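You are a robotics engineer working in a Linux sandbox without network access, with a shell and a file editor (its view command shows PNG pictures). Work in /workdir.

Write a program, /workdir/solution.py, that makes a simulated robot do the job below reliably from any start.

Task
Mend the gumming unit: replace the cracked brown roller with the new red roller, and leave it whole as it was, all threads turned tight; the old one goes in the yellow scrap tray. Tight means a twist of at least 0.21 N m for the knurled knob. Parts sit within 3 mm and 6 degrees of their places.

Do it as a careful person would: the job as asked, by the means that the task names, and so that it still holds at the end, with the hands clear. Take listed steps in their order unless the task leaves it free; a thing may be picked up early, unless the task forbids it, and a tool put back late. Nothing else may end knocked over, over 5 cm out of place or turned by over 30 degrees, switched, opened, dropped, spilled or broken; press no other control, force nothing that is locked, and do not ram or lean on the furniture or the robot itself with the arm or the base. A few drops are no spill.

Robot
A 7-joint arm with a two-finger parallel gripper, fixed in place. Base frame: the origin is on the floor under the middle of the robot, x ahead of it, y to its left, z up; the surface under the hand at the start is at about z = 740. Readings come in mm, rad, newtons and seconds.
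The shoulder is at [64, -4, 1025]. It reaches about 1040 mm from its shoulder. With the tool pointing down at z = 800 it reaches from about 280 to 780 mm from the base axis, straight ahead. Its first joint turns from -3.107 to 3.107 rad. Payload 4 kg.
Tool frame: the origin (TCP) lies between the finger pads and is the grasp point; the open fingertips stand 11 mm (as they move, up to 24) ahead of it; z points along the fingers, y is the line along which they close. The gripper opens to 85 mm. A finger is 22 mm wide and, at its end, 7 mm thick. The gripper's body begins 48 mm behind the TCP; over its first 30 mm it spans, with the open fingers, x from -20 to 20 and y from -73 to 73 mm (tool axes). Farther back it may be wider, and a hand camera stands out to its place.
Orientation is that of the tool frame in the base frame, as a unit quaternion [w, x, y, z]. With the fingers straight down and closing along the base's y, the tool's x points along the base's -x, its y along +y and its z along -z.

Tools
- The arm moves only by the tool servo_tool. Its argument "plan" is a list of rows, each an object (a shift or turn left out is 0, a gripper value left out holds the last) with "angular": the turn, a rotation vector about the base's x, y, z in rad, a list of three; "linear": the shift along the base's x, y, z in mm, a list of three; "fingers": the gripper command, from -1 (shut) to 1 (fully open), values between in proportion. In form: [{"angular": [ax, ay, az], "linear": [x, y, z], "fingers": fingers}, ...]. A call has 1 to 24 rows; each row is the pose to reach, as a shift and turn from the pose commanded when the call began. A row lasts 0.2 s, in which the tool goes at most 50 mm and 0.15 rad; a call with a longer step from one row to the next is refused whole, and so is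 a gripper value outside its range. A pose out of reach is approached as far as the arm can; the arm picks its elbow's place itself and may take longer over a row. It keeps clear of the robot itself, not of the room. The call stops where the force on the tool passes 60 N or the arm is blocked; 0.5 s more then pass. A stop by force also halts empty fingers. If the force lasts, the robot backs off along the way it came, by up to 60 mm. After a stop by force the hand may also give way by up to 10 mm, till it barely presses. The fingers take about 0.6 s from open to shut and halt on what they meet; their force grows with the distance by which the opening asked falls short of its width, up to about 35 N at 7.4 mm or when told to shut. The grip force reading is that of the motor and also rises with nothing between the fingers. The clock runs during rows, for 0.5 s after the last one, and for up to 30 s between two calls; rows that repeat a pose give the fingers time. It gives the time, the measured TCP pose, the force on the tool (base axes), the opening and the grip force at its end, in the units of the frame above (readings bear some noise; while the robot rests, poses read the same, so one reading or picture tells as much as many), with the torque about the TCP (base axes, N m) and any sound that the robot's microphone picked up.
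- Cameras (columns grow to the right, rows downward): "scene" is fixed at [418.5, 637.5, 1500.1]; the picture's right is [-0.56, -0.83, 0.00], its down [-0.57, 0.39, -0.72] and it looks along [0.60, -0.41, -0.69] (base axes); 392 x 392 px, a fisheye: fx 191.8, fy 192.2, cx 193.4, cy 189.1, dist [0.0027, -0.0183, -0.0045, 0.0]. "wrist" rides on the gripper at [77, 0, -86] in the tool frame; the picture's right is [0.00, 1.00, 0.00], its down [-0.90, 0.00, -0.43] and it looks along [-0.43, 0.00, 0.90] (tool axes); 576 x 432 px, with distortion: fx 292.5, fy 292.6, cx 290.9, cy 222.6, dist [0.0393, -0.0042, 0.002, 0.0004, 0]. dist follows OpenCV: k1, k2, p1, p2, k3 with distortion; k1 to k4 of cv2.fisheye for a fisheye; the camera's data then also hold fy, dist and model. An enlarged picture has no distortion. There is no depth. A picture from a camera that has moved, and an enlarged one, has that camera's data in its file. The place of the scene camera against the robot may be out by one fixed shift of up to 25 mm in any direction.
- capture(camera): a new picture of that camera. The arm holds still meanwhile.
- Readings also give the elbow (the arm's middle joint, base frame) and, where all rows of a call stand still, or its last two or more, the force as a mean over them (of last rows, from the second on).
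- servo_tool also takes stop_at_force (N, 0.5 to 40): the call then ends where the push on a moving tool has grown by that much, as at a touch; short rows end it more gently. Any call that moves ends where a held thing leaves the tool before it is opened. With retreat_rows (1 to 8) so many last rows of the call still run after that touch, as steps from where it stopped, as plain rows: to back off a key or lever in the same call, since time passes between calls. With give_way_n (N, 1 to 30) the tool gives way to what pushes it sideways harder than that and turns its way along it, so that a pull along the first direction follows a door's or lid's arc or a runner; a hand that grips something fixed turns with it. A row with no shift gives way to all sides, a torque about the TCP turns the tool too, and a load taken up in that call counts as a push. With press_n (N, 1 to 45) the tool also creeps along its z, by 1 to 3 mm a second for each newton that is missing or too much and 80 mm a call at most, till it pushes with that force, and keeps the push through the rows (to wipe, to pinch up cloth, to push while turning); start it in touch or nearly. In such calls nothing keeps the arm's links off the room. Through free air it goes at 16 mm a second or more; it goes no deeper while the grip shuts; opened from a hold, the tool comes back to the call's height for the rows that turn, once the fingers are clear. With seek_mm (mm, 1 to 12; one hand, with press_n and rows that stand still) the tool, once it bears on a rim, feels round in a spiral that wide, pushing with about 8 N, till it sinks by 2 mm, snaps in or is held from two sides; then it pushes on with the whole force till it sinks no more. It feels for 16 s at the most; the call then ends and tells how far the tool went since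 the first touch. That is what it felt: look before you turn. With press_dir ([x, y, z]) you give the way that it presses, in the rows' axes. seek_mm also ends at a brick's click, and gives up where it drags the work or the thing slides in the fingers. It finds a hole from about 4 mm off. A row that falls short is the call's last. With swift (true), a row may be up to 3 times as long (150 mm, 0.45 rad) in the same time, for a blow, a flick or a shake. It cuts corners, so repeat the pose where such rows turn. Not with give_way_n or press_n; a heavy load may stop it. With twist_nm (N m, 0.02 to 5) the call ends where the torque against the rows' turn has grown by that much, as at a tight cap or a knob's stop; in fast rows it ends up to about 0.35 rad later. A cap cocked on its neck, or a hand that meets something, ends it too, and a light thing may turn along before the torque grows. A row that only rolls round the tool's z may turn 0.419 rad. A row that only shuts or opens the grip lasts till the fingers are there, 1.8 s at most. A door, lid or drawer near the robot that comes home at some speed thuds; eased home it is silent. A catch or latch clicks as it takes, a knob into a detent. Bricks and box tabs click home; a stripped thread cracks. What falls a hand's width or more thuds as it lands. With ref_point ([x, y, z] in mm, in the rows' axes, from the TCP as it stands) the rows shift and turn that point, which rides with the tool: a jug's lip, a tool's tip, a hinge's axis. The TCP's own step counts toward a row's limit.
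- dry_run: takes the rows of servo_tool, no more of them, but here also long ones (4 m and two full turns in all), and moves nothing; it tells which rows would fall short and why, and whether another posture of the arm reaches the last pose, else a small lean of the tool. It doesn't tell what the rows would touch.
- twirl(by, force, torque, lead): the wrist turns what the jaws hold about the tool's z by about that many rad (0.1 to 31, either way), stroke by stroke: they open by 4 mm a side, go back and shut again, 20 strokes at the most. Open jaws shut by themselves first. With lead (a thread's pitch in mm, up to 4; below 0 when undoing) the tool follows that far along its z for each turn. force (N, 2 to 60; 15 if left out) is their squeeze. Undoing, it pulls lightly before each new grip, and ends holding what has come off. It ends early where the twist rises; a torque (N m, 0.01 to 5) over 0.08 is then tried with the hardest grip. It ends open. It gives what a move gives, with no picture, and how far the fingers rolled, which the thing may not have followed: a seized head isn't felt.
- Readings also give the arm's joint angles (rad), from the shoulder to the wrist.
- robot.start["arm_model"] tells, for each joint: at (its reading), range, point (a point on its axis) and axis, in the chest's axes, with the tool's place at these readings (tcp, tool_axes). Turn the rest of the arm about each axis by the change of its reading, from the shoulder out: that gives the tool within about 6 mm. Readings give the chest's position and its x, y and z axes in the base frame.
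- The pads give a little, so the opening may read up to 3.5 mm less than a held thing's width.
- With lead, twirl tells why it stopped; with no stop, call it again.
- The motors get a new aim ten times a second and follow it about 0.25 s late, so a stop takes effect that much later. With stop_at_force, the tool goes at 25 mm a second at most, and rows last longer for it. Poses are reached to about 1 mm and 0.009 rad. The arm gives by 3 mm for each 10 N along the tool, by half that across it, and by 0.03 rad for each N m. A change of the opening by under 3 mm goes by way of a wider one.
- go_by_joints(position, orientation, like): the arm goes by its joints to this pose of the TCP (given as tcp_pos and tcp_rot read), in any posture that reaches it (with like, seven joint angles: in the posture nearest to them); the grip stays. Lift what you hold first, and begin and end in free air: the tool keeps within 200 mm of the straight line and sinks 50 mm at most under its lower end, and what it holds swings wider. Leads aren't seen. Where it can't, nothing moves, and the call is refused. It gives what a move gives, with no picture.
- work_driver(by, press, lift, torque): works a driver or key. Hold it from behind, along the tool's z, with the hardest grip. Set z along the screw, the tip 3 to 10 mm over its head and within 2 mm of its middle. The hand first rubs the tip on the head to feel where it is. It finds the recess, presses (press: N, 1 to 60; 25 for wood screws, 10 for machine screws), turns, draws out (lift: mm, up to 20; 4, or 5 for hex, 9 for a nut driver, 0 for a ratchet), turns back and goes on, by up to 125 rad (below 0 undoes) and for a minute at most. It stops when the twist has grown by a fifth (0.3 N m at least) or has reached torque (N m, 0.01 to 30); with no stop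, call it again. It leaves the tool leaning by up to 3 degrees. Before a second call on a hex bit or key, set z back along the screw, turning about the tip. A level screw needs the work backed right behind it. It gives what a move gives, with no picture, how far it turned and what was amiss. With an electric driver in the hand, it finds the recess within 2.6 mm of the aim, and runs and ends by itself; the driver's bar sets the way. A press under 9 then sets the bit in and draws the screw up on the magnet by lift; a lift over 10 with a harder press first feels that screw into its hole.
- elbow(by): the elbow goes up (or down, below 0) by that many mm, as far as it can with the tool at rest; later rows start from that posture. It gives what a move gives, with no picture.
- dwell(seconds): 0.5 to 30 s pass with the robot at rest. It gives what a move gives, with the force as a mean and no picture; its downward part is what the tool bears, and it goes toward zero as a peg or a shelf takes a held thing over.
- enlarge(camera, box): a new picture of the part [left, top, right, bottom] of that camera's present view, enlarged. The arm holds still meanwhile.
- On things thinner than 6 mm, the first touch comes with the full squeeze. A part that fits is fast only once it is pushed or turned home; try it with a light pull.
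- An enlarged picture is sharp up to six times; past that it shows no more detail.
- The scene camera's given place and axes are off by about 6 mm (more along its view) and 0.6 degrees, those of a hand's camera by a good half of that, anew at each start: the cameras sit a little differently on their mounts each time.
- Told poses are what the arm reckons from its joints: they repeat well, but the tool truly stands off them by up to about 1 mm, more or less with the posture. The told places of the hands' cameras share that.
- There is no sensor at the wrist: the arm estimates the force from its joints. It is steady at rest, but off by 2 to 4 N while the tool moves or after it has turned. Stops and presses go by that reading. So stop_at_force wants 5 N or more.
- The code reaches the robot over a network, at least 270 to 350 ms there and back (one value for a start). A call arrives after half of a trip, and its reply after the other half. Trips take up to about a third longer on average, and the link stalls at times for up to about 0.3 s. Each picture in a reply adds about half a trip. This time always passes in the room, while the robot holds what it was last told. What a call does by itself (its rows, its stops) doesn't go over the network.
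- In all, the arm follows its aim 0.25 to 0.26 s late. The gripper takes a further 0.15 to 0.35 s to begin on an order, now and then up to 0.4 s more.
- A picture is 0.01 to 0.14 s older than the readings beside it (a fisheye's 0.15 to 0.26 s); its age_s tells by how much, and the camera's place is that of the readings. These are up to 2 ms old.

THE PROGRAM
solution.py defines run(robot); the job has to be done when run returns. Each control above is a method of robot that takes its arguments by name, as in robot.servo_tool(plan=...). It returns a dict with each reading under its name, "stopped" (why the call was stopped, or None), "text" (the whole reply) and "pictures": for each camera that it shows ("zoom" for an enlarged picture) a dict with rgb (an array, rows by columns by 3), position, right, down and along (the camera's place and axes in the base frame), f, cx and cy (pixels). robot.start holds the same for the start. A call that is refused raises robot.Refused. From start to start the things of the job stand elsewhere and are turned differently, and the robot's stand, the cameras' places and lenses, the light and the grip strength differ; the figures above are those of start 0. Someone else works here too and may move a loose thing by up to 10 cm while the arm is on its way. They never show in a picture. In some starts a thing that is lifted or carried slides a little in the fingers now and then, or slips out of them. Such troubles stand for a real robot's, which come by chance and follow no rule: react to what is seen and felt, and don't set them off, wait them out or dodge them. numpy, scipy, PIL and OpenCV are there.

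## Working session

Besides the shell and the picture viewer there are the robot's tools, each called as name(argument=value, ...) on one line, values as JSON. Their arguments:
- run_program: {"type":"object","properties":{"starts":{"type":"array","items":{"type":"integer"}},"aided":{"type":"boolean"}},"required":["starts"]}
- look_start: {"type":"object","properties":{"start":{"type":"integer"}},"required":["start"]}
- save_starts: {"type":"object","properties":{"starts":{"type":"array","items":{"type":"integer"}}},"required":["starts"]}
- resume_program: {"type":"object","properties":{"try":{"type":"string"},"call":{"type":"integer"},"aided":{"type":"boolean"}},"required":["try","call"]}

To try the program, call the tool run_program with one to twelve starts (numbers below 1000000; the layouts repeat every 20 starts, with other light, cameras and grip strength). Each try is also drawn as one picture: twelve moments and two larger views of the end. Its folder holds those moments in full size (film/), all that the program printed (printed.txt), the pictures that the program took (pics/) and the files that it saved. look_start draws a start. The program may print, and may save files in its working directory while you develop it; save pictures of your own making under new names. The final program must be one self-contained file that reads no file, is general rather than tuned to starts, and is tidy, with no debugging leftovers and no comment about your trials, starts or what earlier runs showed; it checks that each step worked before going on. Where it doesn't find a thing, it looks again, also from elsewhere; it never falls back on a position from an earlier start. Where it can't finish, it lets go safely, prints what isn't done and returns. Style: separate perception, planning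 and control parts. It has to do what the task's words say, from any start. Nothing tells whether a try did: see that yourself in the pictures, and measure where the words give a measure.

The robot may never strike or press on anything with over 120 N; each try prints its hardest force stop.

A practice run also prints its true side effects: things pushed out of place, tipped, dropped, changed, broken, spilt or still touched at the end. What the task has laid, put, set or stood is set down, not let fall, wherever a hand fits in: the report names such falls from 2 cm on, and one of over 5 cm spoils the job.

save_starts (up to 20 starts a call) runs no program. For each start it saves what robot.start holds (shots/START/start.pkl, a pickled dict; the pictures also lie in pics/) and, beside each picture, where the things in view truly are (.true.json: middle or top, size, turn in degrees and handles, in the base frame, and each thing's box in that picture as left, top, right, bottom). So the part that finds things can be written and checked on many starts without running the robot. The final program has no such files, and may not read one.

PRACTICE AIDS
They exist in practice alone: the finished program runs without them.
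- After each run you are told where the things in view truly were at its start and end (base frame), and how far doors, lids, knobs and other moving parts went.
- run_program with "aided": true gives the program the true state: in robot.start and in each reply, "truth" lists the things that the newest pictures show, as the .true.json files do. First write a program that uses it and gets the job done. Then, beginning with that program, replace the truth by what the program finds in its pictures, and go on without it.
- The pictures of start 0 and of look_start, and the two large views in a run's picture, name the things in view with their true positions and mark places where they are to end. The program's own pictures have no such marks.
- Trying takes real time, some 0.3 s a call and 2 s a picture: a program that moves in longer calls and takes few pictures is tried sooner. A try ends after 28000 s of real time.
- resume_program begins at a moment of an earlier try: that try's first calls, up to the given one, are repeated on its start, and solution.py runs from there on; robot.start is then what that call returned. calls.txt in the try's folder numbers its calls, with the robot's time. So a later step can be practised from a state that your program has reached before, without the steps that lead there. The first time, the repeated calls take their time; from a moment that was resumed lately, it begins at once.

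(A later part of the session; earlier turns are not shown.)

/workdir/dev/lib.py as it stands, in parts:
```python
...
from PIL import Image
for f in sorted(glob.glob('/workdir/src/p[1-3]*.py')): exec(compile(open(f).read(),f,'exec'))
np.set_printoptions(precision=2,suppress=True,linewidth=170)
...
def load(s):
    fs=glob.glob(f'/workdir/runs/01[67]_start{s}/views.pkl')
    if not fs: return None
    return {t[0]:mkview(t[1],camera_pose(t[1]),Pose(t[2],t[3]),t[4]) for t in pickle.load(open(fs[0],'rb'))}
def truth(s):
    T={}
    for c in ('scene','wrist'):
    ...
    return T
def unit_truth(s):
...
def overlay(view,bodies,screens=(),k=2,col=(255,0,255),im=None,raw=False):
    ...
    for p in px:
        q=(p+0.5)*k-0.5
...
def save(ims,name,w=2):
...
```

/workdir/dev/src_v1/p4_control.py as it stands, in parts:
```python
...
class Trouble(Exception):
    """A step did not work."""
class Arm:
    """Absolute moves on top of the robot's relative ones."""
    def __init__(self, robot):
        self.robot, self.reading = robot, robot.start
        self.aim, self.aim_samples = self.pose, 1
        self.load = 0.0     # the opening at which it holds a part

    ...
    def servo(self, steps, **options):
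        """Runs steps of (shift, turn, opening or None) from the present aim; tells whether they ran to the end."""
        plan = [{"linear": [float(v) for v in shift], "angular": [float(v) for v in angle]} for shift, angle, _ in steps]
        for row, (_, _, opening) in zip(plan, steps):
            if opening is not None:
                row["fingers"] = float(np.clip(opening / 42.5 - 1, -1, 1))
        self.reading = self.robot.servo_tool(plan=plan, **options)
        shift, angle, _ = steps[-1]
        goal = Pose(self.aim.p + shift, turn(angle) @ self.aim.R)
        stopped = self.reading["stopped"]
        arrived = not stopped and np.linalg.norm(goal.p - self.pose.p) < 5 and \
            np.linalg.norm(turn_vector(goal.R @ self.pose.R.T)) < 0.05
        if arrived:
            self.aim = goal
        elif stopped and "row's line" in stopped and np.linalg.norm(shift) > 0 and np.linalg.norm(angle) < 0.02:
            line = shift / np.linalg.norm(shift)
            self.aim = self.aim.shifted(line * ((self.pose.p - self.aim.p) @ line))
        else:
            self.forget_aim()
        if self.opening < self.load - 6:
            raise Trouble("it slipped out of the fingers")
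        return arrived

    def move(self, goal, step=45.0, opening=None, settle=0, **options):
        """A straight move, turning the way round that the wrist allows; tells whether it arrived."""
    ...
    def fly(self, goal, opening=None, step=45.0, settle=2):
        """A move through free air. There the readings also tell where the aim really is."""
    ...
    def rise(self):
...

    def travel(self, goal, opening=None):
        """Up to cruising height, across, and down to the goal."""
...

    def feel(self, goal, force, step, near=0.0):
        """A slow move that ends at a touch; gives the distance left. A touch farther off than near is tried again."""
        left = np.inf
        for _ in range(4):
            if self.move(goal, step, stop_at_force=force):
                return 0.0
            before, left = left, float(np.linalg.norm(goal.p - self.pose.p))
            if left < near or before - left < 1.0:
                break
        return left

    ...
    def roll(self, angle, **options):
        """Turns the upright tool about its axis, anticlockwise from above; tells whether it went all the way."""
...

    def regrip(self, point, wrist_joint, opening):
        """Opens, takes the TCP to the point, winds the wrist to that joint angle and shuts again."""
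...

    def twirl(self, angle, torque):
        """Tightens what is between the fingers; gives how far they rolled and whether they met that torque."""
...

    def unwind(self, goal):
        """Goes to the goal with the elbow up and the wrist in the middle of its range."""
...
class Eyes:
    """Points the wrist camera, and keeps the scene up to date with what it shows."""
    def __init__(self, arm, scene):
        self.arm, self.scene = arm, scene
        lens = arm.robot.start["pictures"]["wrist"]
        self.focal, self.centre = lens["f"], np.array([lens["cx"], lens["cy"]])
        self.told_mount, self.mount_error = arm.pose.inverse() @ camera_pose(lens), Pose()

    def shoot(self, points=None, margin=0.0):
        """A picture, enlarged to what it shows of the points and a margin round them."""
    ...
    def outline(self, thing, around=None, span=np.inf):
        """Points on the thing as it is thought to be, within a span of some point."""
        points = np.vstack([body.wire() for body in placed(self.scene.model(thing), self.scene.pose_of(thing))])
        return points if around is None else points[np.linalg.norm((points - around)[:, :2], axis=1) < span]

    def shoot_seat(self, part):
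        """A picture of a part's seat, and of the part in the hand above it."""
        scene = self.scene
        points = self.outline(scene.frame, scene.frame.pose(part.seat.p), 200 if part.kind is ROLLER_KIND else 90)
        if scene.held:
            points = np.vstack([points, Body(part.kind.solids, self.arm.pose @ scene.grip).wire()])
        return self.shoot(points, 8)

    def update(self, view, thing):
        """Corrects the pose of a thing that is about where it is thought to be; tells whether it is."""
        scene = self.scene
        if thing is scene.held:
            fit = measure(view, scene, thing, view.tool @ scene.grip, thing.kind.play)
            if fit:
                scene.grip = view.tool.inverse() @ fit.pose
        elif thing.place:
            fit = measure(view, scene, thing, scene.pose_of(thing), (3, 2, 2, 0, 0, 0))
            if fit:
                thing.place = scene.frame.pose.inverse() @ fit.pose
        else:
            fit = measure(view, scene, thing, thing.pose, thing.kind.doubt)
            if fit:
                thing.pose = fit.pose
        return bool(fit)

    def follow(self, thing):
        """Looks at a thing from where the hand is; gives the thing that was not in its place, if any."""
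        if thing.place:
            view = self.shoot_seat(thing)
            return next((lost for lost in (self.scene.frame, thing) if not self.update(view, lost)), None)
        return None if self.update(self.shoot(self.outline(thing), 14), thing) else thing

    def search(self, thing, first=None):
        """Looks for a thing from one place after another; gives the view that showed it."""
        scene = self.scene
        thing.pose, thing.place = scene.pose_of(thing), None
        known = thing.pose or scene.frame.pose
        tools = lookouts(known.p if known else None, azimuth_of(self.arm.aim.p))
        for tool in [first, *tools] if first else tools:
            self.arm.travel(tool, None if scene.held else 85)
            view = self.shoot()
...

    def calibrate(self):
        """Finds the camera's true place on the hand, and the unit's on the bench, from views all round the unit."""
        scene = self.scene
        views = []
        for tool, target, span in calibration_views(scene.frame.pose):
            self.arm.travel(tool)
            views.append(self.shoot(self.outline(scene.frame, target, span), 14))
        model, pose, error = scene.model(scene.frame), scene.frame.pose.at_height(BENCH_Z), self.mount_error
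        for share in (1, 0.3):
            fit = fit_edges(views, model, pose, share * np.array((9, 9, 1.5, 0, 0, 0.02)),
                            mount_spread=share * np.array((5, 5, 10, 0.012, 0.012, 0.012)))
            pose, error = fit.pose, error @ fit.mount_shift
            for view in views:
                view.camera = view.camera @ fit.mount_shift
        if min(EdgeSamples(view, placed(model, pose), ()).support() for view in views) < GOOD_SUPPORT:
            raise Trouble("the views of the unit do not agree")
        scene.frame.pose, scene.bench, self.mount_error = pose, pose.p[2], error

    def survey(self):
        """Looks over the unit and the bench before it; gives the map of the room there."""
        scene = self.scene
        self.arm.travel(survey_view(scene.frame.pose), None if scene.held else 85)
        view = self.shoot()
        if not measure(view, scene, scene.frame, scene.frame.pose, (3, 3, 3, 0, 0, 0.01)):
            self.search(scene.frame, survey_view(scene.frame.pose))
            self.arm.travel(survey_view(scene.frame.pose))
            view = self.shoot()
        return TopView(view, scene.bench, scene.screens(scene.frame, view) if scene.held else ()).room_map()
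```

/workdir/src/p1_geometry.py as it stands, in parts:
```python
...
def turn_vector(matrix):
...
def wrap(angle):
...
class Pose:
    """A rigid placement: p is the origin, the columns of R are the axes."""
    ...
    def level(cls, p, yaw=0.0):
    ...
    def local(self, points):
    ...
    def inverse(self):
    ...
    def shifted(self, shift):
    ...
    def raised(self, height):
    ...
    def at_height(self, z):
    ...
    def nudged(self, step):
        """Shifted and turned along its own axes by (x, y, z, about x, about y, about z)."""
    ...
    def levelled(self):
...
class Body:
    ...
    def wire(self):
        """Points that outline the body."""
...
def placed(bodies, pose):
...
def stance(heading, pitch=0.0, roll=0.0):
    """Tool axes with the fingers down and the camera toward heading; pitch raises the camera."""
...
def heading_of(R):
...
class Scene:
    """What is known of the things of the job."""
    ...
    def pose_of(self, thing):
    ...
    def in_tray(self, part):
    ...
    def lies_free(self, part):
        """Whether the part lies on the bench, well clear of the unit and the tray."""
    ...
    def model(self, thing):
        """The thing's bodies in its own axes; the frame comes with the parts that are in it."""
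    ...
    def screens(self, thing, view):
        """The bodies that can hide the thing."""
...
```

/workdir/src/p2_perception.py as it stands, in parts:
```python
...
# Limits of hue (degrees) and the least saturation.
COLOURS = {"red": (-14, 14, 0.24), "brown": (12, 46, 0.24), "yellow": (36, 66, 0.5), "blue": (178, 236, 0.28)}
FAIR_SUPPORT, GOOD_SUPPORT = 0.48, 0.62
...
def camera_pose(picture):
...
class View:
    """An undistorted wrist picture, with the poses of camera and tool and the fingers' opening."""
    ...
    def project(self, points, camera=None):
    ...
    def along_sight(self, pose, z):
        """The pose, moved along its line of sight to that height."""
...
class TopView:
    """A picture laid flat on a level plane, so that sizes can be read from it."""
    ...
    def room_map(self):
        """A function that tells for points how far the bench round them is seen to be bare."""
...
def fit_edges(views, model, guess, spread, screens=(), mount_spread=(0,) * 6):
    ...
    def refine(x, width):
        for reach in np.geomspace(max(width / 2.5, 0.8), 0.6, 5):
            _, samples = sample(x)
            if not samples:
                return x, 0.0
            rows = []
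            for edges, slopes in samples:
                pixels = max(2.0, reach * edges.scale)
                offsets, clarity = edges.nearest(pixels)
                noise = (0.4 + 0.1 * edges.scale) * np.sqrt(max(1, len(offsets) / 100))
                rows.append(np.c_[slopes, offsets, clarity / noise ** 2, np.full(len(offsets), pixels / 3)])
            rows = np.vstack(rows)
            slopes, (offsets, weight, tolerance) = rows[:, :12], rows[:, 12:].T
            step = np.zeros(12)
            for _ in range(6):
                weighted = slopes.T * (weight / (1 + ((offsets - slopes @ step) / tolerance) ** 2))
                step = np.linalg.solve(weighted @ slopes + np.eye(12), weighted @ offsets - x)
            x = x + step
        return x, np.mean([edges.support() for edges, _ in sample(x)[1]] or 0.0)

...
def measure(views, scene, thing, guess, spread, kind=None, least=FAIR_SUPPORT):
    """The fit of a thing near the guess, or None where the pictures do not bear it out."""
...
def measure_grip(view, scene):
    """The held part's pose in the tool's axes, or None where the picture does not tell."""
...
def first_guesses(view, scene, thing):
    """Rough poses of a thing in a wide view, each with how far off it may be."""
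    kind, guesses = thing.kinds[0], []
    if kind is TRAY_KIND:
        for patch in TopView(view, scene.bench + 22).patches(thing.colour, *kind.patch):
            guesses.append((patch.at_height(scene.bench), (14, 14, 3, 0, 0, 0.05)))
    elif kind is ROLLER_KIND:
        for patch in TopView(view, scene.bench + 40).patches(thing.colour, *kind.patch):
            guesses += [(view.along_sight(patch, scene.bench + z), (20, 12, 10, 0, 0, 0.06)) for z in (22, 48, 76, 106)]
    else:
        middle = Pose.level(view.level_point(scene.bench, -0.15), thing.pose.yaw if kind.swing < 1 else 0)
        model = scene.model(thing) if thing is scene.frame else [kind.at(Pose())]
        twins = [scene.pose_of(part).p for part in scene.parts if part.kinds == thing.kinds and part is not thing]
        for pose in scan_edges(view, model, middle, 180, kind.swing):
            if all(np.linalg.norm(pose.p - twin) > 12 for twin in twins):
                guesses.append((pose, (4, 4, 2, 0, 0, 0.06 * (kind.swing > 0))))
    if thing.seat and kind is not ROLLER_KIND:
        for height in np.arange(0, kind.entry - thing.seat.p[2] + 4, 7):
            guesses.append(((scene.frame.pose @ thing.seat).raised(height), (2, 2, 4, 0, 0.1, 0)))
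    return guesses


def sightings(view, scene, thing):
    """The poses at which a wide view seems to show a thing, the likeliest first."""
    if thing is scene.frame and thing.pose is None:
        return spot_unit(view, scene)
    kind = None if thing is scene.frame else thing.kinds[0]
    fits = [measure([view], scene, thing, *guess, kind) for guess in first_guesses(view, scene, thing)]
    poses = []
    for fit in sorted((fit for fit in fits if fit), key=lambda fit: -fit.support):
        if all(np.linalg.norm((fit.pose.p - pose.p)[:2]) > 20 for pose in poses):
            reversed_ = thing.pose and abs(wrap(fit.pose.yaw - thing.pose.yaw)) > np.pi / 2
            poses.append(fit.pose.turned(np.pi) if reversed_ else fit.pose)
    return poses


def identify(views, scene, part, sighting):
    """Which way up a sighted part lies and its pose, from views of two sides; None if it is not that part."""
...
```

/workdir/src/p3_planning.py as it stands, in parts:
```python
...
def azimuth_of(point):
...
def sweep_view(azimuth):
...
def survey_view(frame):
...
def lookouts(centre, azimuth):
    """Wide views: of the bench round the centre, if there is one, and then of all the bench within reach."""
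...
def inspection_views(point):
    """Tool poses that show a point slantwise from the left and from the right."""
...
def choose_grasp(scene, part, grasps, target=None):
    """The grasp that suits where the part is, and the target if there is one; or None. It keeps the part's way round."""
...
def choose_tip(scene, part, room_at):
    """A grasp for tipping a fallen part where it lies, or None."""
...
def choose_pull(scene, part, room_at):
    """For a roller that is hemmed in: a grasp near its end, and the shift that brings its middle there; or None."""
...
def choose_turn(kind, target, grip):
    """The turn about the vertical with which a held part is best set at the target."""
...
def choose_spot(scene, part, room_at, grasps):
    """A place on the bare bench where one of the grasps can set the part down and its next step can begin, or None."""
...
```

```bash
cd /workdir && python3 - <<'E'
p='/workdir/src/p2_perception.py'; s=open(p).read()
s=s.replace("thing.pose.yaw if kind.swing < 1 else 0)","thing.pose.yaw)")
open(p,'w').write(s)

p='/workdir/src/p4_control.py'; s=open(p).read()
s=s.replace('''        if self.opening < self.load - 6:
            raise Trouble("it slipped out of the fingers")
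        return arrived
''','''        if self.load and (self.opening < self.load - 6 or "left the tool" in (stopped or "")):
            self.load = 0.0
            raise Trouble("it slipped out of the fingers")
        return arrived
''')
s=s.replace("self.load = 0.0     # the opening at which it holds a part","self.load = 0.0     # the opening at which it holds a part, or 0")
s=s.replace('''        for _ in range(4):
            if self.move(goal, step, stop_at_force=force):''','''        for _ in range(6):
            if self.move(goal, step, stop_at_force=force):''')
a=s.index('    def shoot_seat'); b=s.index('    def calibrate')
s=s[:a]+'''    def shoot_seat(self, part):
        """A picture of a part's seat, and of the part in the hand above it."""
        scene = self.scene
        points = self.outline(scene.frame, scene.frame.pose(part.seat.p), 200 if part.kind is ROLLER_KIND else 90)
        return self.shoot(np.vstack([points, self.outline(part)]) if scene.held else points, 8)

    def update(self, view, thing):
        """Corrects the pose of a thing that is about where it is thought to be; tells whether it is."""
        scene = self.scene
        spread = (3, 2, 2, 0, 0, 0) if thing.place else thing.kind.doubt
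        least = FAIR_SUPPORT if thing in (self.just_found, scene.tray) else GOOD_SUPPORT
        fit = measure([view], scene, thing, scene.pose_of(thing), spread, least=least)
        if fit and thing.place:
            thing.place = scene.frame.pose.inverse() @ fit.pose
        elif fit:
            thing.pose = fit.pose
        return bool(fit)

    def update_grip(self, view):
        self.scene.grip = measure_grip(view, self.scene) or self.scene.grip

    def follow(self, part):
        """Looks at a part from where the hand is, and for it if it is not there; tells whether it was there."""
        frame = self.scene.frame
        view = self.shoot_seat(part) if part.place else self.shoot(self.outline(part), 14)
        if part.place and not self.update(view, frame):
            self.search(frame)
        elif not self.update(view, part):
            self.search_part(part)
        else:
            return True
        return False

    def inspect(self, part, sighting):
        """Looks from two sides at what seemed to be the part; tells whether it is."""
        views = []
        for tool in inspection_views(sighting.p):
            self.arm.travel(tool)
            views.append(self.shoot(part.kinds[0].at(sighting).wire(), 22))
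        found = identify(views, self.scene, part, sighting)
        if found:
            part.kind = found[0]
            self.scene.put(part, found[1])
        return bool(found)

    def search(self, thing, first=None):
        """Looks for a thing from one place after another."""
        scene = self.scene
        thing.pose, thing.place = scene.pose_of(thing), None
        known = thing.pose or scene.frame.pose
        tools = lookouts(known.p if known else None, azimuth_of(self.arm.aim.p))
        refuted = []
        for tool in [first, *tools] if first else tools:
            self.arm.travel(tool, None if scene.held else 85)
            for pose in sightings(self.shoot(), scene, thing)[:3]:
                if thing not in scene.parts:
                    thing.pose, self.just_found = pose, thing
                    return
                if sum(np.linalg.norm(pose.p - point) < 15 for point in refuted) < 2 and self.inspect(thing, pose):
                    self.just_found = thing
                    return
                refuted.append(pose.p)
        raise Trouble(f"the {thing.name} is nowhere to be seen")

    def search_part(self, part):
        """Looks for a part that has fallen or been moved, and first for the unit, which may have moved with it."""
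        scene = self.scene
        part.pose, part.place, scene.lost = scene.pose_of(part), None, part
        self.search(scene.frame)
        self.search(part)
        scene.lost = None

'''+s[b:]
s=s.replace('''        points = np.vstack([body.wire() for body in placed(self.scene.model(thing), self.scene.pose_of(thing))])
''','''        scene = self.scene
        pose = self.arm.pose @ scene.grip if thing is scene.held else scene.pose_of(thing)
        points = np.vstack([body.wire() for body in placed(scene.model(thing), pose)])
''')
s=s.replace('''        self.told_mount, self.mount_error = arm.pose.inverse() @ camera_pose(lens), Pose()
''','''        self.told_mount, self.mount_error = arm.pose.inverse() @ camera_pose(lens), Pose()
        self.just_found = None      # the thing whose place has been searched out last
''')
s=s.replace("for view in views) < GOOD_SUPPORT:","for view in views) < FAIR_SUPPORT:")
a=s.index('    def survey')
s=s[:a]+'''    def survey(self):
        """Looks over the unit and the bench before it; gives the map of the room there."""
        scene = self.scene
        self.arm.travel(survey_view(scene.frame.pose), None if scene.held else 85)
        view = self.shoot()
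        if not measure([view], scene, scene.frame, scene.frame.pose, (3, 3, 3, 0, 0, 0.01), least=GOOD_SUPPORT):
            self.search(scene.frame, survey_view(scene.frame.pose))
            self.arm.travel(survey_view(scene.frame.pose))
            view = self.shoot()
        return TopView(view, scene.bench, scene.screens(scene.frame, view) if scene.held else ()).room_map()
'''
open(p,'w').write(s)
E
cat > src/p5_job.py <<'E'


# ======================================================================================
# Control: the job, step by step
# ======================================================================================

STROKE = 4.7                                    # rad per grip on a knob
TWISTS = (0.36, 0.36, 0.36, 0.3, 0.3, 0.3)      # N m, for each go at tightening: the wrist's estimate is rough
NUDGES = ((0, 0), (0, 0), (1, 0), (-1, 0), (0, 1), (0, -1))     # mm, for each try at a seat


class Job:
    def __init__(self, robot):
        self.arm, self.scene = Arm(robot), Scene()
        self.eyes = Eyes(self.arm, self.scene)

    # ---- picking up

    def home_in(self, part, grasp):
        """Brings the open hand just over the grasp, looking on the way; tells whether the part was where expected."""
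        arm, scene, cruise = self.arm, self.scene, BENCH_Z + CRUISE
        low = (scene.pose_of(part) @ grasp.pose).p[2] + 44
        arm.travel((scene.pose_of(part) @ grasp.pose).at_height(max(low, cruise)), grasp.opening)
        if not self.eyes.follow(part):
            return False
        if low > cruise - 25:
            return True
        tool = scene.pose_of(part) @ grasp.pose
        arm.fly(tool.at_height(cruise), settle=0)
        arm.fly(tool.raised(44))
        return self.eyes.follow(part)

    def close_on(self, part, grasp):
        """Goes down from just over the grasp and shuts the fingers; gives the part's pose in the tool's axes."""
        arm = self.arm
        tool = self.scene.pose_of(part) @ grasp.pose
        part.missed.append(grasp)
        arm.fly(tool.at_height(arm.aim.p[2]), settle=0)
        left = arm.feel(tool, force=7, step=5, near=3)
        if left > 4:
            raise Trouble("the fingers met something on the way down")
        if left:
            arm.move(arm.aim.raised(1.5))
        arm.grip(0)
        if not grasp.width - 4.5 < arm.opening < grasp.width + 2.5:
            raise Trouble(f"the fingers shut to {arm.opening} mm, not on the part")
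        part.missed.clear()
        return grasp.pose.raised(arm.aim.p[2] - tool.p[2]).inverse()

    def lift(self, part, grasp):
        """From just over the grasp: takes hold, undoes a knob from its stud, and lifts the part to cruising height."""
        arm, scene = self.arm, self.scene
        grip = self.close_on(part, grasp)
        if part.place and part.kind is KNOB_KIND:
            self.unscrew(part)
            grasp = KNOB_KIND.grasps[0]
            grip = Pose(grip.p, grasp.pose.R.T)
        start, source, place = arm.aim, scene.pose_of(part), part.place
        way_out = max(part.kind.entry - place.p[2], 0) + 6 if place else 8
        arm.load, scene.held, scene.grasp, scene.grip = arm.opening, part, grasp, grip
        part.pose, part.place = source, None
        if arm.feel(start.raised(way_out), force=12, step=4) > 1:
            arm.move(start, step=3)
            scene.held, part.place = None, place
            raise Trouble("it does not come free")
        scene.grip, part.kind = grip @ grasp.tilt, grasp.tips_to or part.kind
        arm.rise()

    def pull_free(self, part):
        """Draws a roller along its axis out of a place too narrow for a grasp at its middle."""
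        pull = choose_pull(self.scene, part, self.eyes.survey())
        if not pull:
            raise Trouble("there is no room for the hand")
        grasp, shift = pull
        if self.home_in(part, grasp):
            grip = self.close_on(part, grasp)
            self.arm.feel(self.arm.aim.shifted(shift + 1.0 * UP), force=15, step=5)
            part.pose = (self.arm.aim @ grip).levelled().at_height(self.scene.bench + part.kind.rest)
            self.arm.grip(grasp.opening)
            self.eyes.search_part(part)

    def set_right(self, part):
        """Tips a fallen part a quarter turn toward upright, or first takes it where there is room for that."""
        scene, room = self.scene, self.eyes.survey()
        grasp = choose_tip(scene, part, room) or choose_grasp(scene, part, part.kind.grasps)
        spot = grasp and choose_spot(scene, part, room, [grasp])
        if not spot:
            raise Trouble("there is no room to set it upright")
        if self.home_in(part, grasp):
            self.lift(part, grasp)
            self.set_down(part, None, spot)

    def take(self, part, target):
        """Picks a part up the right way up, with a grasp that suits the target."""
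        for _ in range(8):
            grasp = part.upright and choose_grasp(self.scene, part, part.kind.grasps, target)
            if grasp and self.home_in(part, grasp):
                return self.lift(part, grasp)
            if not grasp and part.kind is ROLLER_KIND:
                self.pull_free(part)
            elif not grasp:
                self.set_right(part)
        raise Trouble("it is never where it was seen")

    # ---- setting down

    def align(self, part, base, place):
        """Brings the held part over a place on the base (frame, tray, or None for the bench); gives the part's goal."""
        arm, scene, eyes = self.arm, self.scene, self.eyes

        def goal():
            return base.pose @ place if base else place

        for _ in range(5):
            hover = (goal() @ scene.grip.inverse()).at_height(BENCH_Z + CRUISE)
            arm.travel(hover)
            if base is scene.frame:
                view = eyes.shoot_seat(part)
            else:
                view = eyes.shoot(np.vstack([eyes.outline(thing) for thing in (part, base) if thing]), 12)
            eyes.update_grip(view)
            if base and not eyes.update(view, base):
                eyes.search(base)
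                continue
            error = hover.inverse() @ (goal() @ scene.grip.inverse()).at_height(hover.p[2])
            if base is not scene.frame or np.linalg.norm(error.p) < 2.5 and np.linalg.norm(turn_vector(error.R)) < 0.04:
                return goal()
        raise Trouble("it does not keep still")

    def lower(self, goal, clear, near):
        """Lowers the held part: freely to one height over the goal, then with care, and from the other height gently.

        Gives the height over the goal at which it bears.
        """
        arm = self.arm
        tool = goal @ self.scene.grip.inverse()
        arm.fly(tool.at_height(arm.aim.p[2]), settle=0)
        if arm.aim.p[2] > tool.p[2] + clear:
            arm.fly(tool.raised(clear), step=25)
        blocked = near < clear and arm.feel(tool.raised(near), force=8, step=5)
        if not blocked and not arm.feel(tool.raised(-9), force=5.5, step=1.6, near=11):
            raise Trouble("there is nothing under it")
        return arm.pose.p[2] - tool.p[2]

    def let_go(self):
        arm, scene = self.arm, self.scene
        scene.held.pose, scene.held = (arm.pose @ scene.grip).levelled(), None
        arm.grip(scene.grasp.opening)

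    def back_off(self):
        self.arm.fly(self.arm.aim.raised(20), step=10, settle=0)

    def set_down(self, part, base, place):
        """Sets the held part on the bench or in the tray, and looks whether it stays."""
        goal = self.align(part, base, place)
        if self.lower(goal, clear=48, near=11) > 10:
            raise Trouble("something lies in its way")
        self.let_go()
        part.pose = part.pose.at_height(goal.p[2])
        self.back_off()
        self.arm.travel(self.arm.aim.at_height(BENCH_Z + CRUISE))
        self.eyes.follow(part)

    def insert(self, part):
        """Lowers the held part into its seat and lets go; a knob comes to rest on the start of its thread."""
        scene = self.scene
        place = part.seat.raised(THREAD_LENGTH if part.kind is KNOB_KIND else 0)
        turned = place.turned(choose_turn(part.kind, scene.frame.pose @ place, scene.grip))
        clear = part.kind.entry - place.p[2] + 4
        for nudge in NUDGES:
            goal = self.align(part, scene.frame, turned.shifted((*nudge, 0)))
            gap = self.lower(goal, clear, clear)
            if gap < 2.5:
                self.let_go()
                part.place = place
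                return
            self.arm.feel(self.arm.aim.raised(clear - gap), force=12, step=4)
        self.eyes.search(scene.frame)
        raise Trouble("it does not go into its seat")

    # ---- knobs

    def turn_knob(self, centre, strokes, direction):
        """Turns the knob under the TCP's place centre up (1) or down (-1); gives the TCP's place after that."""
        arm, grasp = self.arm, KNOB_KIND.grasps[0]
        for _ in range(strokes):
            arm.regrip(centre, -direction * STROKE / 2, grasp.opening)
            if not grasp.width - 4.5 < arm.opening < grasp.width + 2.5:
                raise Trouble("the knob is not between the fingers")
            if not arm.roll(direction * STROKE, **({"twist_nm": 0.45} if direction < 0 else {})):
                break
            centre = centre + UP * direction * THREAD_PITCH * STROKE / (2 * np.pi)
        return centre

    def unscrew(self, knob):
        """Undoes the gripped knob until a light pull lifts it."""
        arm = self.arm
        centre = arm.aim.p
        top = centre + UP * max(0, THREAD_LENGTH - (knob.place.p[2] - knob.seat.p[2]))
        strokes = int(np.ceil(((top - centre)[2] / THREAD_PITCH + 0.6) * 2 * np.pi / STROKE))
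        for _ in range(4):
            centre = self.turn_knob(centre, strokes, 1)
            if arm.feel(arm.aim.at_height(top[2] + 4), force=6, step=1.5) == 0:
                return
            centre, strokes = top - UP * 2, 3
        raise Trouble("it does not come off its thread")

    def screw_home(self, knob):
        """Runs the knob between the open fingers down its thread, and tightens it until it gives no more."""
        arm, grasp = self.arm, KNOB_KIND.grasps[0]
        centre = self.scene.frame.pose(knob.seat.p + grasp.pose.p)
        height = np.clip(knob.place.p[2] - knob.seat.p[2], 0, THREAD_LENGTH)
        arm.fly(Pose(centre + UP * height, stance(heading_of(arm.aim.R))), settle=0)
        centre = self.turn_knob(arm.aim.p, int((height / THREAD_PITCH - 0.5) * 2 * np.pi / STROKE), -1)
        arm.grip(grasp.opening)
        arm.roll(-arm.wrist_joint)
        arm.fly(Pose(centre, stance(heading_of(arm.aim.R))), settle=0)
        met_before = False
        for twist in TWISTS:
            rolled, met = arm.twirl(2 * np.pi, twist)
            if met and met_before and rolled < 1.0:
                knob.place = knob.seat
                return
            met_before = met
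        raise Trouble("it does not come tight")

    # ---- steps

    def prepare(self):
        arm, scene, eyes = self.arm, self.scene, self.eyes
        start = sweep_view(np.clip(azimuth_of(arm.aim.p), -1.3, 1.3))
        arm.fly(arm.aim.at_height(start.p[2]), opening=85, settle=0)
        arm.unwind(start)
        eyes.search(scene.frame, start)
        eyes.calibrate()
        for thing in (scene.tray, scene.new):
            eyes.search(thing, survey_view(scene.frame.pose))
        if not choose_grasp(scene, scene.new, ROLLER_KIND.grasps):
            self.pull_free(scene.new)
        room = eyes.survey()
        for part in (scene.upper, *scene.keepers, *scene.knobs):
            part.spot = choose_spot(scene, part, room, part.kind.grasps)

    def lay_down(self):
        """Sets whatever is in the hand on the bench."""
        scene = self.scene
        spot = choose_spot(scene, scene.held, self.eyes.survey(), [scene.grasp])
        if spot is None:
            raise Trouble("there is no room for it on the bench")
        self.set_down(scene.held, None, spot)

    def park(self, part):
        """Takes a part out of the unit and lays it on the bench."""
        scene = self.scene
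        if scene.held:
            self.lay_down()
        while not part.upright and not scene.lies_free(part) and len(part.missed) < 8:
            self.set_right(part)
        if not scene.lies_free(part):
            spot = choose_spot(scene, part, self.eyes.survey(), part.kind.grasps)
            if spot is None:
                raise Trouble("there is no room for it on the bench")
            self.take(part, spot)
            self.set_down(part, None, spot.turned(choose_turn(part.kind, spot, scene.grip)))
        if not scene.lies_free(part):
            raise Trouble("it does not lie clear of the unit")
        part.spot = None

    def scrap(self):
        """Puts the old roller in the tray, unless it lies there."""
        scene, part = self.scene, self.scene.old
        place = Pose((0, 0, TRAY_FLOOR + ROLLER_RADIUS))
        self.eyes.search(scene.tray)
        if not scene.held and not part.place:
            self.eyes.search(part)
        if scene.held or not scene.in_tray(part):
            if not scene.held:
                self.take(part, scene.tray.pose @ place)
            self.set_down(part, scene.tray, place.turned(choose_turn(part.kind, scene.tray.pose @ place, scene.grip)))
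        if not scene.in_tray(part):
            raise Trouble("it is not lying in the tray")

    def fit(self, part):
        """Puts a part in its seat, screws it home if it is a knob, and checks that it sits there."""
        scene = self.scene
        on_thread = part.place and part.kind is KNOB_KIND and part.place.p[2] < part.seat.p[2] + THREAD_LENGTH + 2.5
        if on_thread:
            grasp = choose_grasp(scene, part, part.kind.grasps)
            if not self.home_in(part, grasp):
                raise Trouble("it has been moved")
            self.close_on(part, grasp)
            self.arm.grip(grasp.opening)
        elif not self.is_seated(part):
            if not scene.held:
                self.take(part, scene.frame.pose @ part.seat)
            self.insert(part)
        if part.kind is KNOB_KIND:
            self.screw_home(part)
        self.back_off()
        self.check_seated(part)

    def is_seated(self, part):
        limit = (2.5, 2.5, 1.5 if part.kind is KNOB_KIND else 2.5)
        return bool(part.place) and (np.abs(part.place.p - part.seat.p) < limit).all() and part.place.tilt < 0.08

    def check_seated(self, part):
        for _ in range(3):
            if part.place:
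                tool = min((self.scene.pose_of(part) @ grasp.pose for grasp in part.kind.grasps), key=strain)
                self.arm.travel(tool.at_height(max(tool.p[2] + 44, BENCH_Z + CRUISE)))
                if self.eyes.follow(part):
                    break
        if not self.is_seated(part):
            raise Trouble("it does not sit in its place")

    def steps(self):
        scene = self.scene
        outer = (*scene.knobs, *scene.keepers, scene.upper)
        return [("find the unit, the red roller and the tray", self.prepare),
                *((f"take off the {part.name}", partial(self.park, part)) for part in outer),
                ("put the brown roller in the scrap tray", self.scrap),
                *((f"fit the {part.name}", partial(self.fit, part)) for part in (scene.new, *outer[::-1])),
                ("see that the brown roller is still in the scrap tray", self.scrap)]

    # ---- when a step goes wrong

    def get_clear(self):
        """Notes a part that has fallen, and gets the hand back into free air."""
        arm, scene = self.arm, self.scene
        if scene.held and not arm.load:
            scene.held.pose = (arm.pose @ scene.grip).levelled().at_height(scene.bench)
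            scene.held, scene.lost = None, scene.held
        elif not scene.held:
            arm.grip(max(arm.opening + 12, 30))
        arm.rise()

    def recover(self):
        scene = self.scene
        self.get_clear()
        if scene.lost:
            self.eyes.search_part(scene.lost)
        if scene.held and (scene.grasp.tips_to or not scene.held.upright):
            self.lay_down()

    def attempt(self, name, step, tries=8):
        """Tries a step several times; tells whether it was done."""
        for count in range(tries):
            try:
                if count:
                    self.recover()
                step()
                return True
            except (Trouble, self.arm.robot.Refused) as trouble:
                print(f"{name}: {trouble}")
        return False

    def withdraw(self):
        self.scene.lost = None
        self.get_clear()
        if self.scene.held:
            self.lay_down()
        self.arm.move(self.arm.aim.at_height(BENCH_Z + 300))


def run(robot):
    job = Job(robot)
    steps = job.steps()
    while steps and job.attempt(*steps[0]):
        steps.pop(0)
    job.attempt("withdraw", job.withdraw, tries=2)
    print("Not done: " + "; ".join(name for name, _ in steps) if steps else "The unit is mended.")
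E
cat > dev/tail.py <<'E'


# ---- development logging
import pickle as _pk, time as _tm, os as _os, traceback as _tb
np.set_printoptions(precision=2,suppress=True,linewidth=200)
_L=open('log.txt','w'); _V=[]; _T=[0.0]; _truth=[[]]; _J=[None]; _plan=[None]; _rng=[None]
def _log(*a): _L.write('%6.1f '%_T[0]+' '.join(map(str,a))+'\n'); _L.flush()
def _ps(p): return '%s r%s'%(p.p.round(2),(turn_vector(p.R)*1000).round(0))
class _R:
    def __init__(s,r): s.r=r; s.start=r.start; s.Refused=r.Refused
    def __getattr__(s,n):
        def f(**k):
            j=_J[0]; drop=False
            if n=='servo_tool' and j and j.arm.load and _plan[0] is not None:
                rows=len(k['plan'])
                if _plan[0]<rows:
                    drop=True; i=_plan[0]; _plan[0]=None; pl=[dict(r) for r in k['plan']]; pl=(pl+[dict(pl[-1]) for _ in range(4)])[:min(i+4,24)]
                    for r in pl[min(i,20):]: r['fingers']=float(min(1,(j.arm.load+8)/42.5-1))
                    k=dict(plan=pl); _log('INJECT drop of',j.scene.held.name,'row',i,'of',rows)
                else: _plan[0]-=rows
            try:
                o=getattr(s.r,n)(**k)
                if drop: o=s.r.servo_tool(plan=[dict(fingers=-1)]*2); o['stopped']='the held thing left the tool'
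            except s.Refused as e: _log('REFUSED',n,e); raise
            if 'truth' in o: _truth[0]=o['truth']
            if 'time' in o:
                _T[0]=o['time']
                ex=[x for x in o['text'].split('\n') if x.split(':')[0] not in('time','tcp_pos','tcp_rot','force','moment','gripper_width','grasp_force','joint angles','elbow','chest position','chest axes',"joints allow a turn about the tool's z of") and 'mean force' not in x]
                last=k['plan'][-1] if 'plan' in k else {}
                _log('  >',n[:5],len(k.get('plan',[])),np.round(last.get('linear',[]),1),np.round(last.get('angular',[]),2),{a:b for a,b in k.items() if a in('stop_at_force','twist_nm')} or '','->',o['tcp_pos'],'F',o['force'],'Mz',o['moment'][2],'w',o['gripper_width'],'j3/7',o['joint angles'][2],o['joint angles'][6],[x.replace('the force on the tool changed by as much as was asked','TOUCH').split('; the commanded')[0][:150] for x in ex] or '')
            return o
        return f
_View0=View.__init__
def _vi(s,picture,camera,tool,opening):
    _View0(s,picture,camera,tool,opening); s.id=len(_V)
    _V.append(dict(jpg=cv2.imencode('.jpg',np.asarray(picture['rgb'])[...,::-1],[1,95])[1],f=s.focal,cx=s.centre[0],cy=s.centre[1],cam=(camera.p,camera.R),tool=(tool.p,tool.R),opening=opening,t=_T[0],fits=[],truth=_truth[0]))
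View.__init__=_vi
_fit0=fit_edges; _names={id(FRAME):'FRAME',id(ROLLER):'ROLLER',id(KEEPER):'KEEPER',id(KNOB):'KNOB',id(TRAY):'TRAY'}
def fit_edges(views,model,guess,spread,screens=(),mount_spread=(0,)*6):
    f=_fit0(views,model,guess,spread,screens,mount_spread); B=lambda bs:[(_names[id(b.solids)],b.pose.p,b.pose.R) for b in bs]
    for v in views[:2]: _V[v.id]['fits'].append(dict(model=B(model),guess=(guess.p,guess.R),spread=spread,screens=B(screens),pose=(f.pose.p,f.pose.R),support=f.support))
    _log('  fit v%d'%views[0].id,_names[id(model[0].solids)],'up%.0f'%(f.pose.R@model[0].pose.R)[2,2],'sup %.2f'%f.support,'at',f.pose.p,'yaw %.3f'%f.pose.yaw,'d',_ps(guess.inverse()@f.pose),('mount '+_ps(f.mount_shift)) if any(mount_spread) else '')
    return f
def _near(p,name):
    key={'knob':'knob','keeper':'keeper','roller':name}[name.split()[-1]]
    ts=[t for t in _truth[0] if key in t['name'] and 'centre' in t]
    t=min(ts,key=lambda t:np.linalg.norm(t['centre']-p),default=None)
    return t and (t['centre'],t['yaw'],t.get('tilt'))
def _wrap(cls,name):
    g=getattr(cls,name)
    def f(s,*a,**k):
        _log(name.upper(),*[x.name if isinstance(x,Thing) else x for x in a if isinstance(x,(Thing,str))])
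        if name=='lift':
            _J[0]=s; _plan[0]=int(_rng[0].uniform(0,_DROPROWS)) if _rng[0].random()<_DROP.get(a[0].name.split()[-1],0)*(0.3 if len(a[0].__dict__.get('_dropped',[])) else 1) else None
            if _plan[0] is not None: a[0]._dropped=[1]
        if name=='screw_home' and _NOSCREW: s.arm.fly(s.arm.aim.raised(1)); a[0].seat=a[0].place; return
        try: o=g(s,*a,**k)
        except Trouble as e: _log('TROUBLE in',name,e); raise
        if name=='lower': _log('GAP %.2f'%o, s.scene.held.name)
        if name=='align': _log('GRIP',_ps((s.scene.grip@s.scene.grasp.after)),'aim-pose',_ps(s.arm.aim.inverse()@s.arm.pose))
        if name=='check_seated': _log('SEATED',a[0].name,a[0].place.p-a[0].seat.p)
        if name=='inspect': _log('INSPECTED',o,a[0].name,'kind',a[0].kinds.index(a[0].kind),'seat' if a[0].place else '',o and (a[0].pose.p,round(np.degrees(a[0].pose.yaw)),round(a[0].pose.tilt,2)),'true',_near(a[1].p,a[0].name),'v%d'%(len(_V)-2))
        return o
    setattr(cls,name,f)
for _n in ('attempt','take','lift','pull_free','set_right','lay_down','align','lower','insert','unscrew','screw_home','check_seated','recover'): _wrap(Job,_n)
for _n in ('search','inspect','calibrate','survey'): _wrap(Eyes,_n)
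_run0=run
def run(robot):
    _rng[0]=np.random.default_rng(int(abs(sum(robot.start['tcp_pos'])*10))+_SEED)
    try: _run0(_R(robot))
    except Exception: _log(_tb.format_exc()); raise
    finally: _pk.dump(_V,open('views.pkl','wb'))
E
cat > build.sh <<'E'
#!/bin/sh
# ./build.sh            final file
# ./build.sh dev ['python settings']
cd /workdir; cat src/p[0-5]*.py > solution.py
if [ "$1" = dev ]; then cat dev/tail.py >> solution.py; echo "_DROP={}; _DROPROWS=40; _NOSCREW=False; _SEED=0; $2" >> solution.py; fi
python3 -m py_compile solution.py && wc -l solution.py
E
sed -i "s/src\/p\[1-3\]/src\/p[0-3]/" dev/lib.py; ./build.sh dev; cat dev/t9.py
```

```text
1631 solution.py
from lib import *
ims=[]
for s in range(20):
    V=load(s)
    if not V: continue
    T=truth(s); U=unit_truth(s); sc=Scene(); t=time.time()
    p0=recognise(V['survey0'],sc,sc.frame); v=V['survey1']
    sc.frame.pose=recognise(v,sc,sc.frame); t1=time.time()-t
    e=lambda p,q:'none' if p is None else '%s %.3f'%((q.inverse()@p).p.round(0),wrap((q.inverse()@p).yaw))
    P=lambda t,o=0,z=None:Pose.level(t.get('centre',t.get('top')),np.radians(t['yaw']+o))
    sc.new.pose=recognise(v,sc,sc.new); sc.tray.pose=recognise(v,sc,sc.tray)
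    good=sc.frame.pose; sc.frame.pose=good.nudged([70,-65,0,0,0,0.2]); t=time.time(); again=recognise(v,sc,sc.frame); t2=time.time()-t; sc.frame.pose=good
    t=time.time(); top=TopView(v,740); room=top.room_map()
    im=v.raw.copy(); 
    for p in (sc.upper,*sc.keepers,*sc.knobs):
        p.spot=choose_spot(sc,p,room)
        if p.spot: overlay(v,[Body(p.kind.solids,p.spot)],k=1,im=im,raw=True)
        else: print('no spot',p.name)
    print(s,e(p0,U),'|',e(good,U),'|',e(again,U),'| red',e(sc.new.pose,P(T['red roller'])),'| tray',e(sc.tray.pose,P(T['scrap'],90)),'t %.1f %.1f %.1f'%(t1,t2,time.time()-t))
    g=U(np.array([(u,w,0) for u in range(-330,300,6) for w in range(-500,500,6)])); px=v.project(g[room(g)==0]).round().astype(int); px=px[((px>=0)&(px<v.size)).all(1)]; im[px[:,1],px[:,0]]=(255,255,0)
    ims.append(cv2.resize(im,None,fx=.75,fy=.75,interpolation=cv2.INTER_AREA))
save(ims,'/workdir/pics/m.png',4)
```

```bash
cd /workdir && python3 - <<'E'
p='/workdir/src/p5_job.py'; s=open(p).read()
s=s.replace("        while not part.upright and not scene.lies_free(part) and len(part.missed) < 8:\n","        if not part.upright and not scene.lies_free(part):\n")
open(p,'w').write(s)
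p='/workdir/src/p2_perception.py'; s=open(p).read()
s=s.replace('''            guesses += [(view.along_sight(patch, scene.bench + z), (20, 12, 10, 0, 0, 0.06)) for z in (22, 48, 76, 106)]
''','''            guesses += [(view.along_sight(patch, scene.bench + z), (20, 12, 10, 0, 0, 0.06)) for z in (22, 48, 76, 106)]
        if thing is scene.old:
            guesses += [(scene.tray.pose @ Pose((0, y, TRAY_FLOOR + kind.rest)), (20, 14, 3, 0, 0, 0.1)) for y in (-22, 0, 22)]
''')
s=s.replace('"brown": (12, 46, 0.24)','"brown": (10, 38, 0.24)')
open(p,'w').write(s)
E
cat > dev/t9.py <<'E'
from lib import *
ims=[]
for s in [int(a) for a in sys.argv[1:]] or range(20):
    V=load(s)
    if not V: continue
    T=truth(s); U=unit_truth(s); sc=Scene(); t=time.time()
    first=lambda l:l[0] if l else None
    p0=first(sightings(V['survey0'],sc,sc.frame)); v=V['survey1']
    sc.frame.pose=first(sightings(v,sc,sc.frame)); t1=time.time()-t
    e=lambda p,q:'none' if p is None else '%s %.3f'%((q.inverse()@p).p.round(0),wrap((q.inverse()@p).yaw))
    P=lambda t,o=0,z=None:Pose.level(t.get('centre',t.get('top')),np.radians(t['yaw']+o))
    sc.tray.pose=first(sightings(v,sc,sc.tray)); sc.new.pose=first(sightings(v,sc,sc.new))
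    good=sc.frame.pose; sc.frame.pose=good.nudged([70,-65,0,0,0,0.2]); t=time.time(); again=first(sightings(v,sc,sc.frame)); t2=time.time()-t; sc.frame.pose=good
    t=time.time(); top=TopView(v,740); room=top.room_map()
    im=v.raw.copy(); 
    if sc.new.pose and not choose_grasp(sc,sc.new,ROLLER_KIND.grasps):
        r=choose_pull(sc,sc.new,room); print('pull',r and (r[0].pose.p,r[1]))
    for p in (sc.upper,*sc.keepers,*sc.knobs):
        p.spot=choose_spot(sc,p,room,p.kind.grasps)
        if p.spot: overlay(v,[p.kind.at(p.spot)],k=1,im=im,raw=True)
        else: print('no spot',p.name)
    t3=time.time()-t; t=time.time(); out=[]
    for p,k in ((sc.knobs[0],KNOB_ON_SIDE),(sc.knobs[1],KNOB_INVERTED),(sc.keepers[0],KEEPER_ON_SIDE)):
        p.kind=k
        for g in (k.grasps[0],k.tips[0],k.tips[1]):
            q=choose_spot(sc,p,room,[g]); out.append('-' if q is None else '%d,%d'%tuple(good.local(q.p)[:2]))
        p.kind=p.kinds[0]
    print(s,e(p0,U),'|',e(good,U),'|',e(again,U),'| red',e(sc.new.pose,P(T['red roller'])),'| tray',e(sc.tray.pose,P(T['scrap'],90)),'t %.1f %.1f %.1f %.1f'%(t1,t2,t3,time.time()-t),out,flush=True)
    g=U(np.array([(u,w,0) for u in range(-330,300,6) for w in range(-500,500,6)])); px=v.project(g[room(g)==0]).round().astype(int); px=px[((px>=0)&(px<v.size)).all(1)]; im[px[:,1],px[:,0]]=(255,255,0)
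    ims.append(cv2.resize(im,None,fx=.75,fy=.75,interpolation=cv2.INTER_AREA))
save(ims,'/workdir/pics/m.png',4)
E
cd dev && time timeout 550 python3 t9.py 0 2 3 5 10 13 17
```

```text
0 none | [4. 3. 8.] 0.005 | [4. 3. 6.] 0.006 | red [-2.  4.  4.] -3.128 | tray [ 6. 12. -3.] -3.133 t 1.6 19.4 1.4 10.0 ['-160,300', '-170,300', '-130,360', '-239,-130', '-150,-310', '-150,-340', '-120,350', '-160,340', '-120,350']
pull None
2 [-1.  2.  0.] 0.002 | [-1.  3.  2.] 0.001 | [-1.  3.  2.] 0.001 | red [-3. -1. -0.] -3.141 | tray [-3.  1. -0.] 0.006 t 3.1 22.7 1.5 9.5 ['-209,130', '-219,140', '-229,60', '-220,-109', '-230,-69', '-230,-69', '-69,210', '-220,50', '-69,210']
3 [ 2.  1. -1.] 0.001 | [ 2.  0. -0.] 0.001 | [ 2.  0. -0.] 0.001 | red [-2.  2. -3.] 3.141 | tray [ 1.  0. -3.] -3.122 t 3.5 23.3 1.5 10.4 ['-210,130', '-220,140', '-230,70', '-210,-110', '-230,-69', '-230,-59', '-70,210', '-220,40', '-70,210']
5 [ 1. -0.  3.] 0.000 | [ 1. -0.  2.] 0.001 | [ 1. -0.  2.] 0.001 | red [0. 1. 3.] 3.139 | tray [ 0.  5. -9.] -3.129 t 3.3 22.3 1.5 9.6 ['-209,129', '-219,140', '-229,69', '-209,-110', '-230,-39', '-239,30', '-129,189', '-129,189', '-99,179']
pull (array([91.4 , -0.  , 10.99]), array([-121.37,    2.6 ,    0.  ]))
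10 none | [ -1.   5. -10.] -0.001 | [-1.  4. -6.] 0.001 | red [ -0.   9. -11.] -3.111 | tray [-3.  4. -9.] -0.007 t 1.8 22.9 1.5 8.4 ['-220,80', '-230,80', '-230,70', '-139,-240', '-140,-300', '-230,-49', '-240,140', '-240,140', '-120,340']
17 [1. 4. 5.] -0.002 | [1. 5. 5.] -0.003 | [1. 5. 4.] -0.003 | red [-4.  3.  2.] -3.139 | tray [ 6. 13. -8.] 3.141 t 3.3 18.9 2.0 15.1 ['-160,310', '-170,290', '-130,350', '-130,-210', '-129,-290', '-239,-50', '-230,130', '-230,130', '-239,-40']
real	3m47.578s
user	4m15.071s
sys	0m11.187s
```

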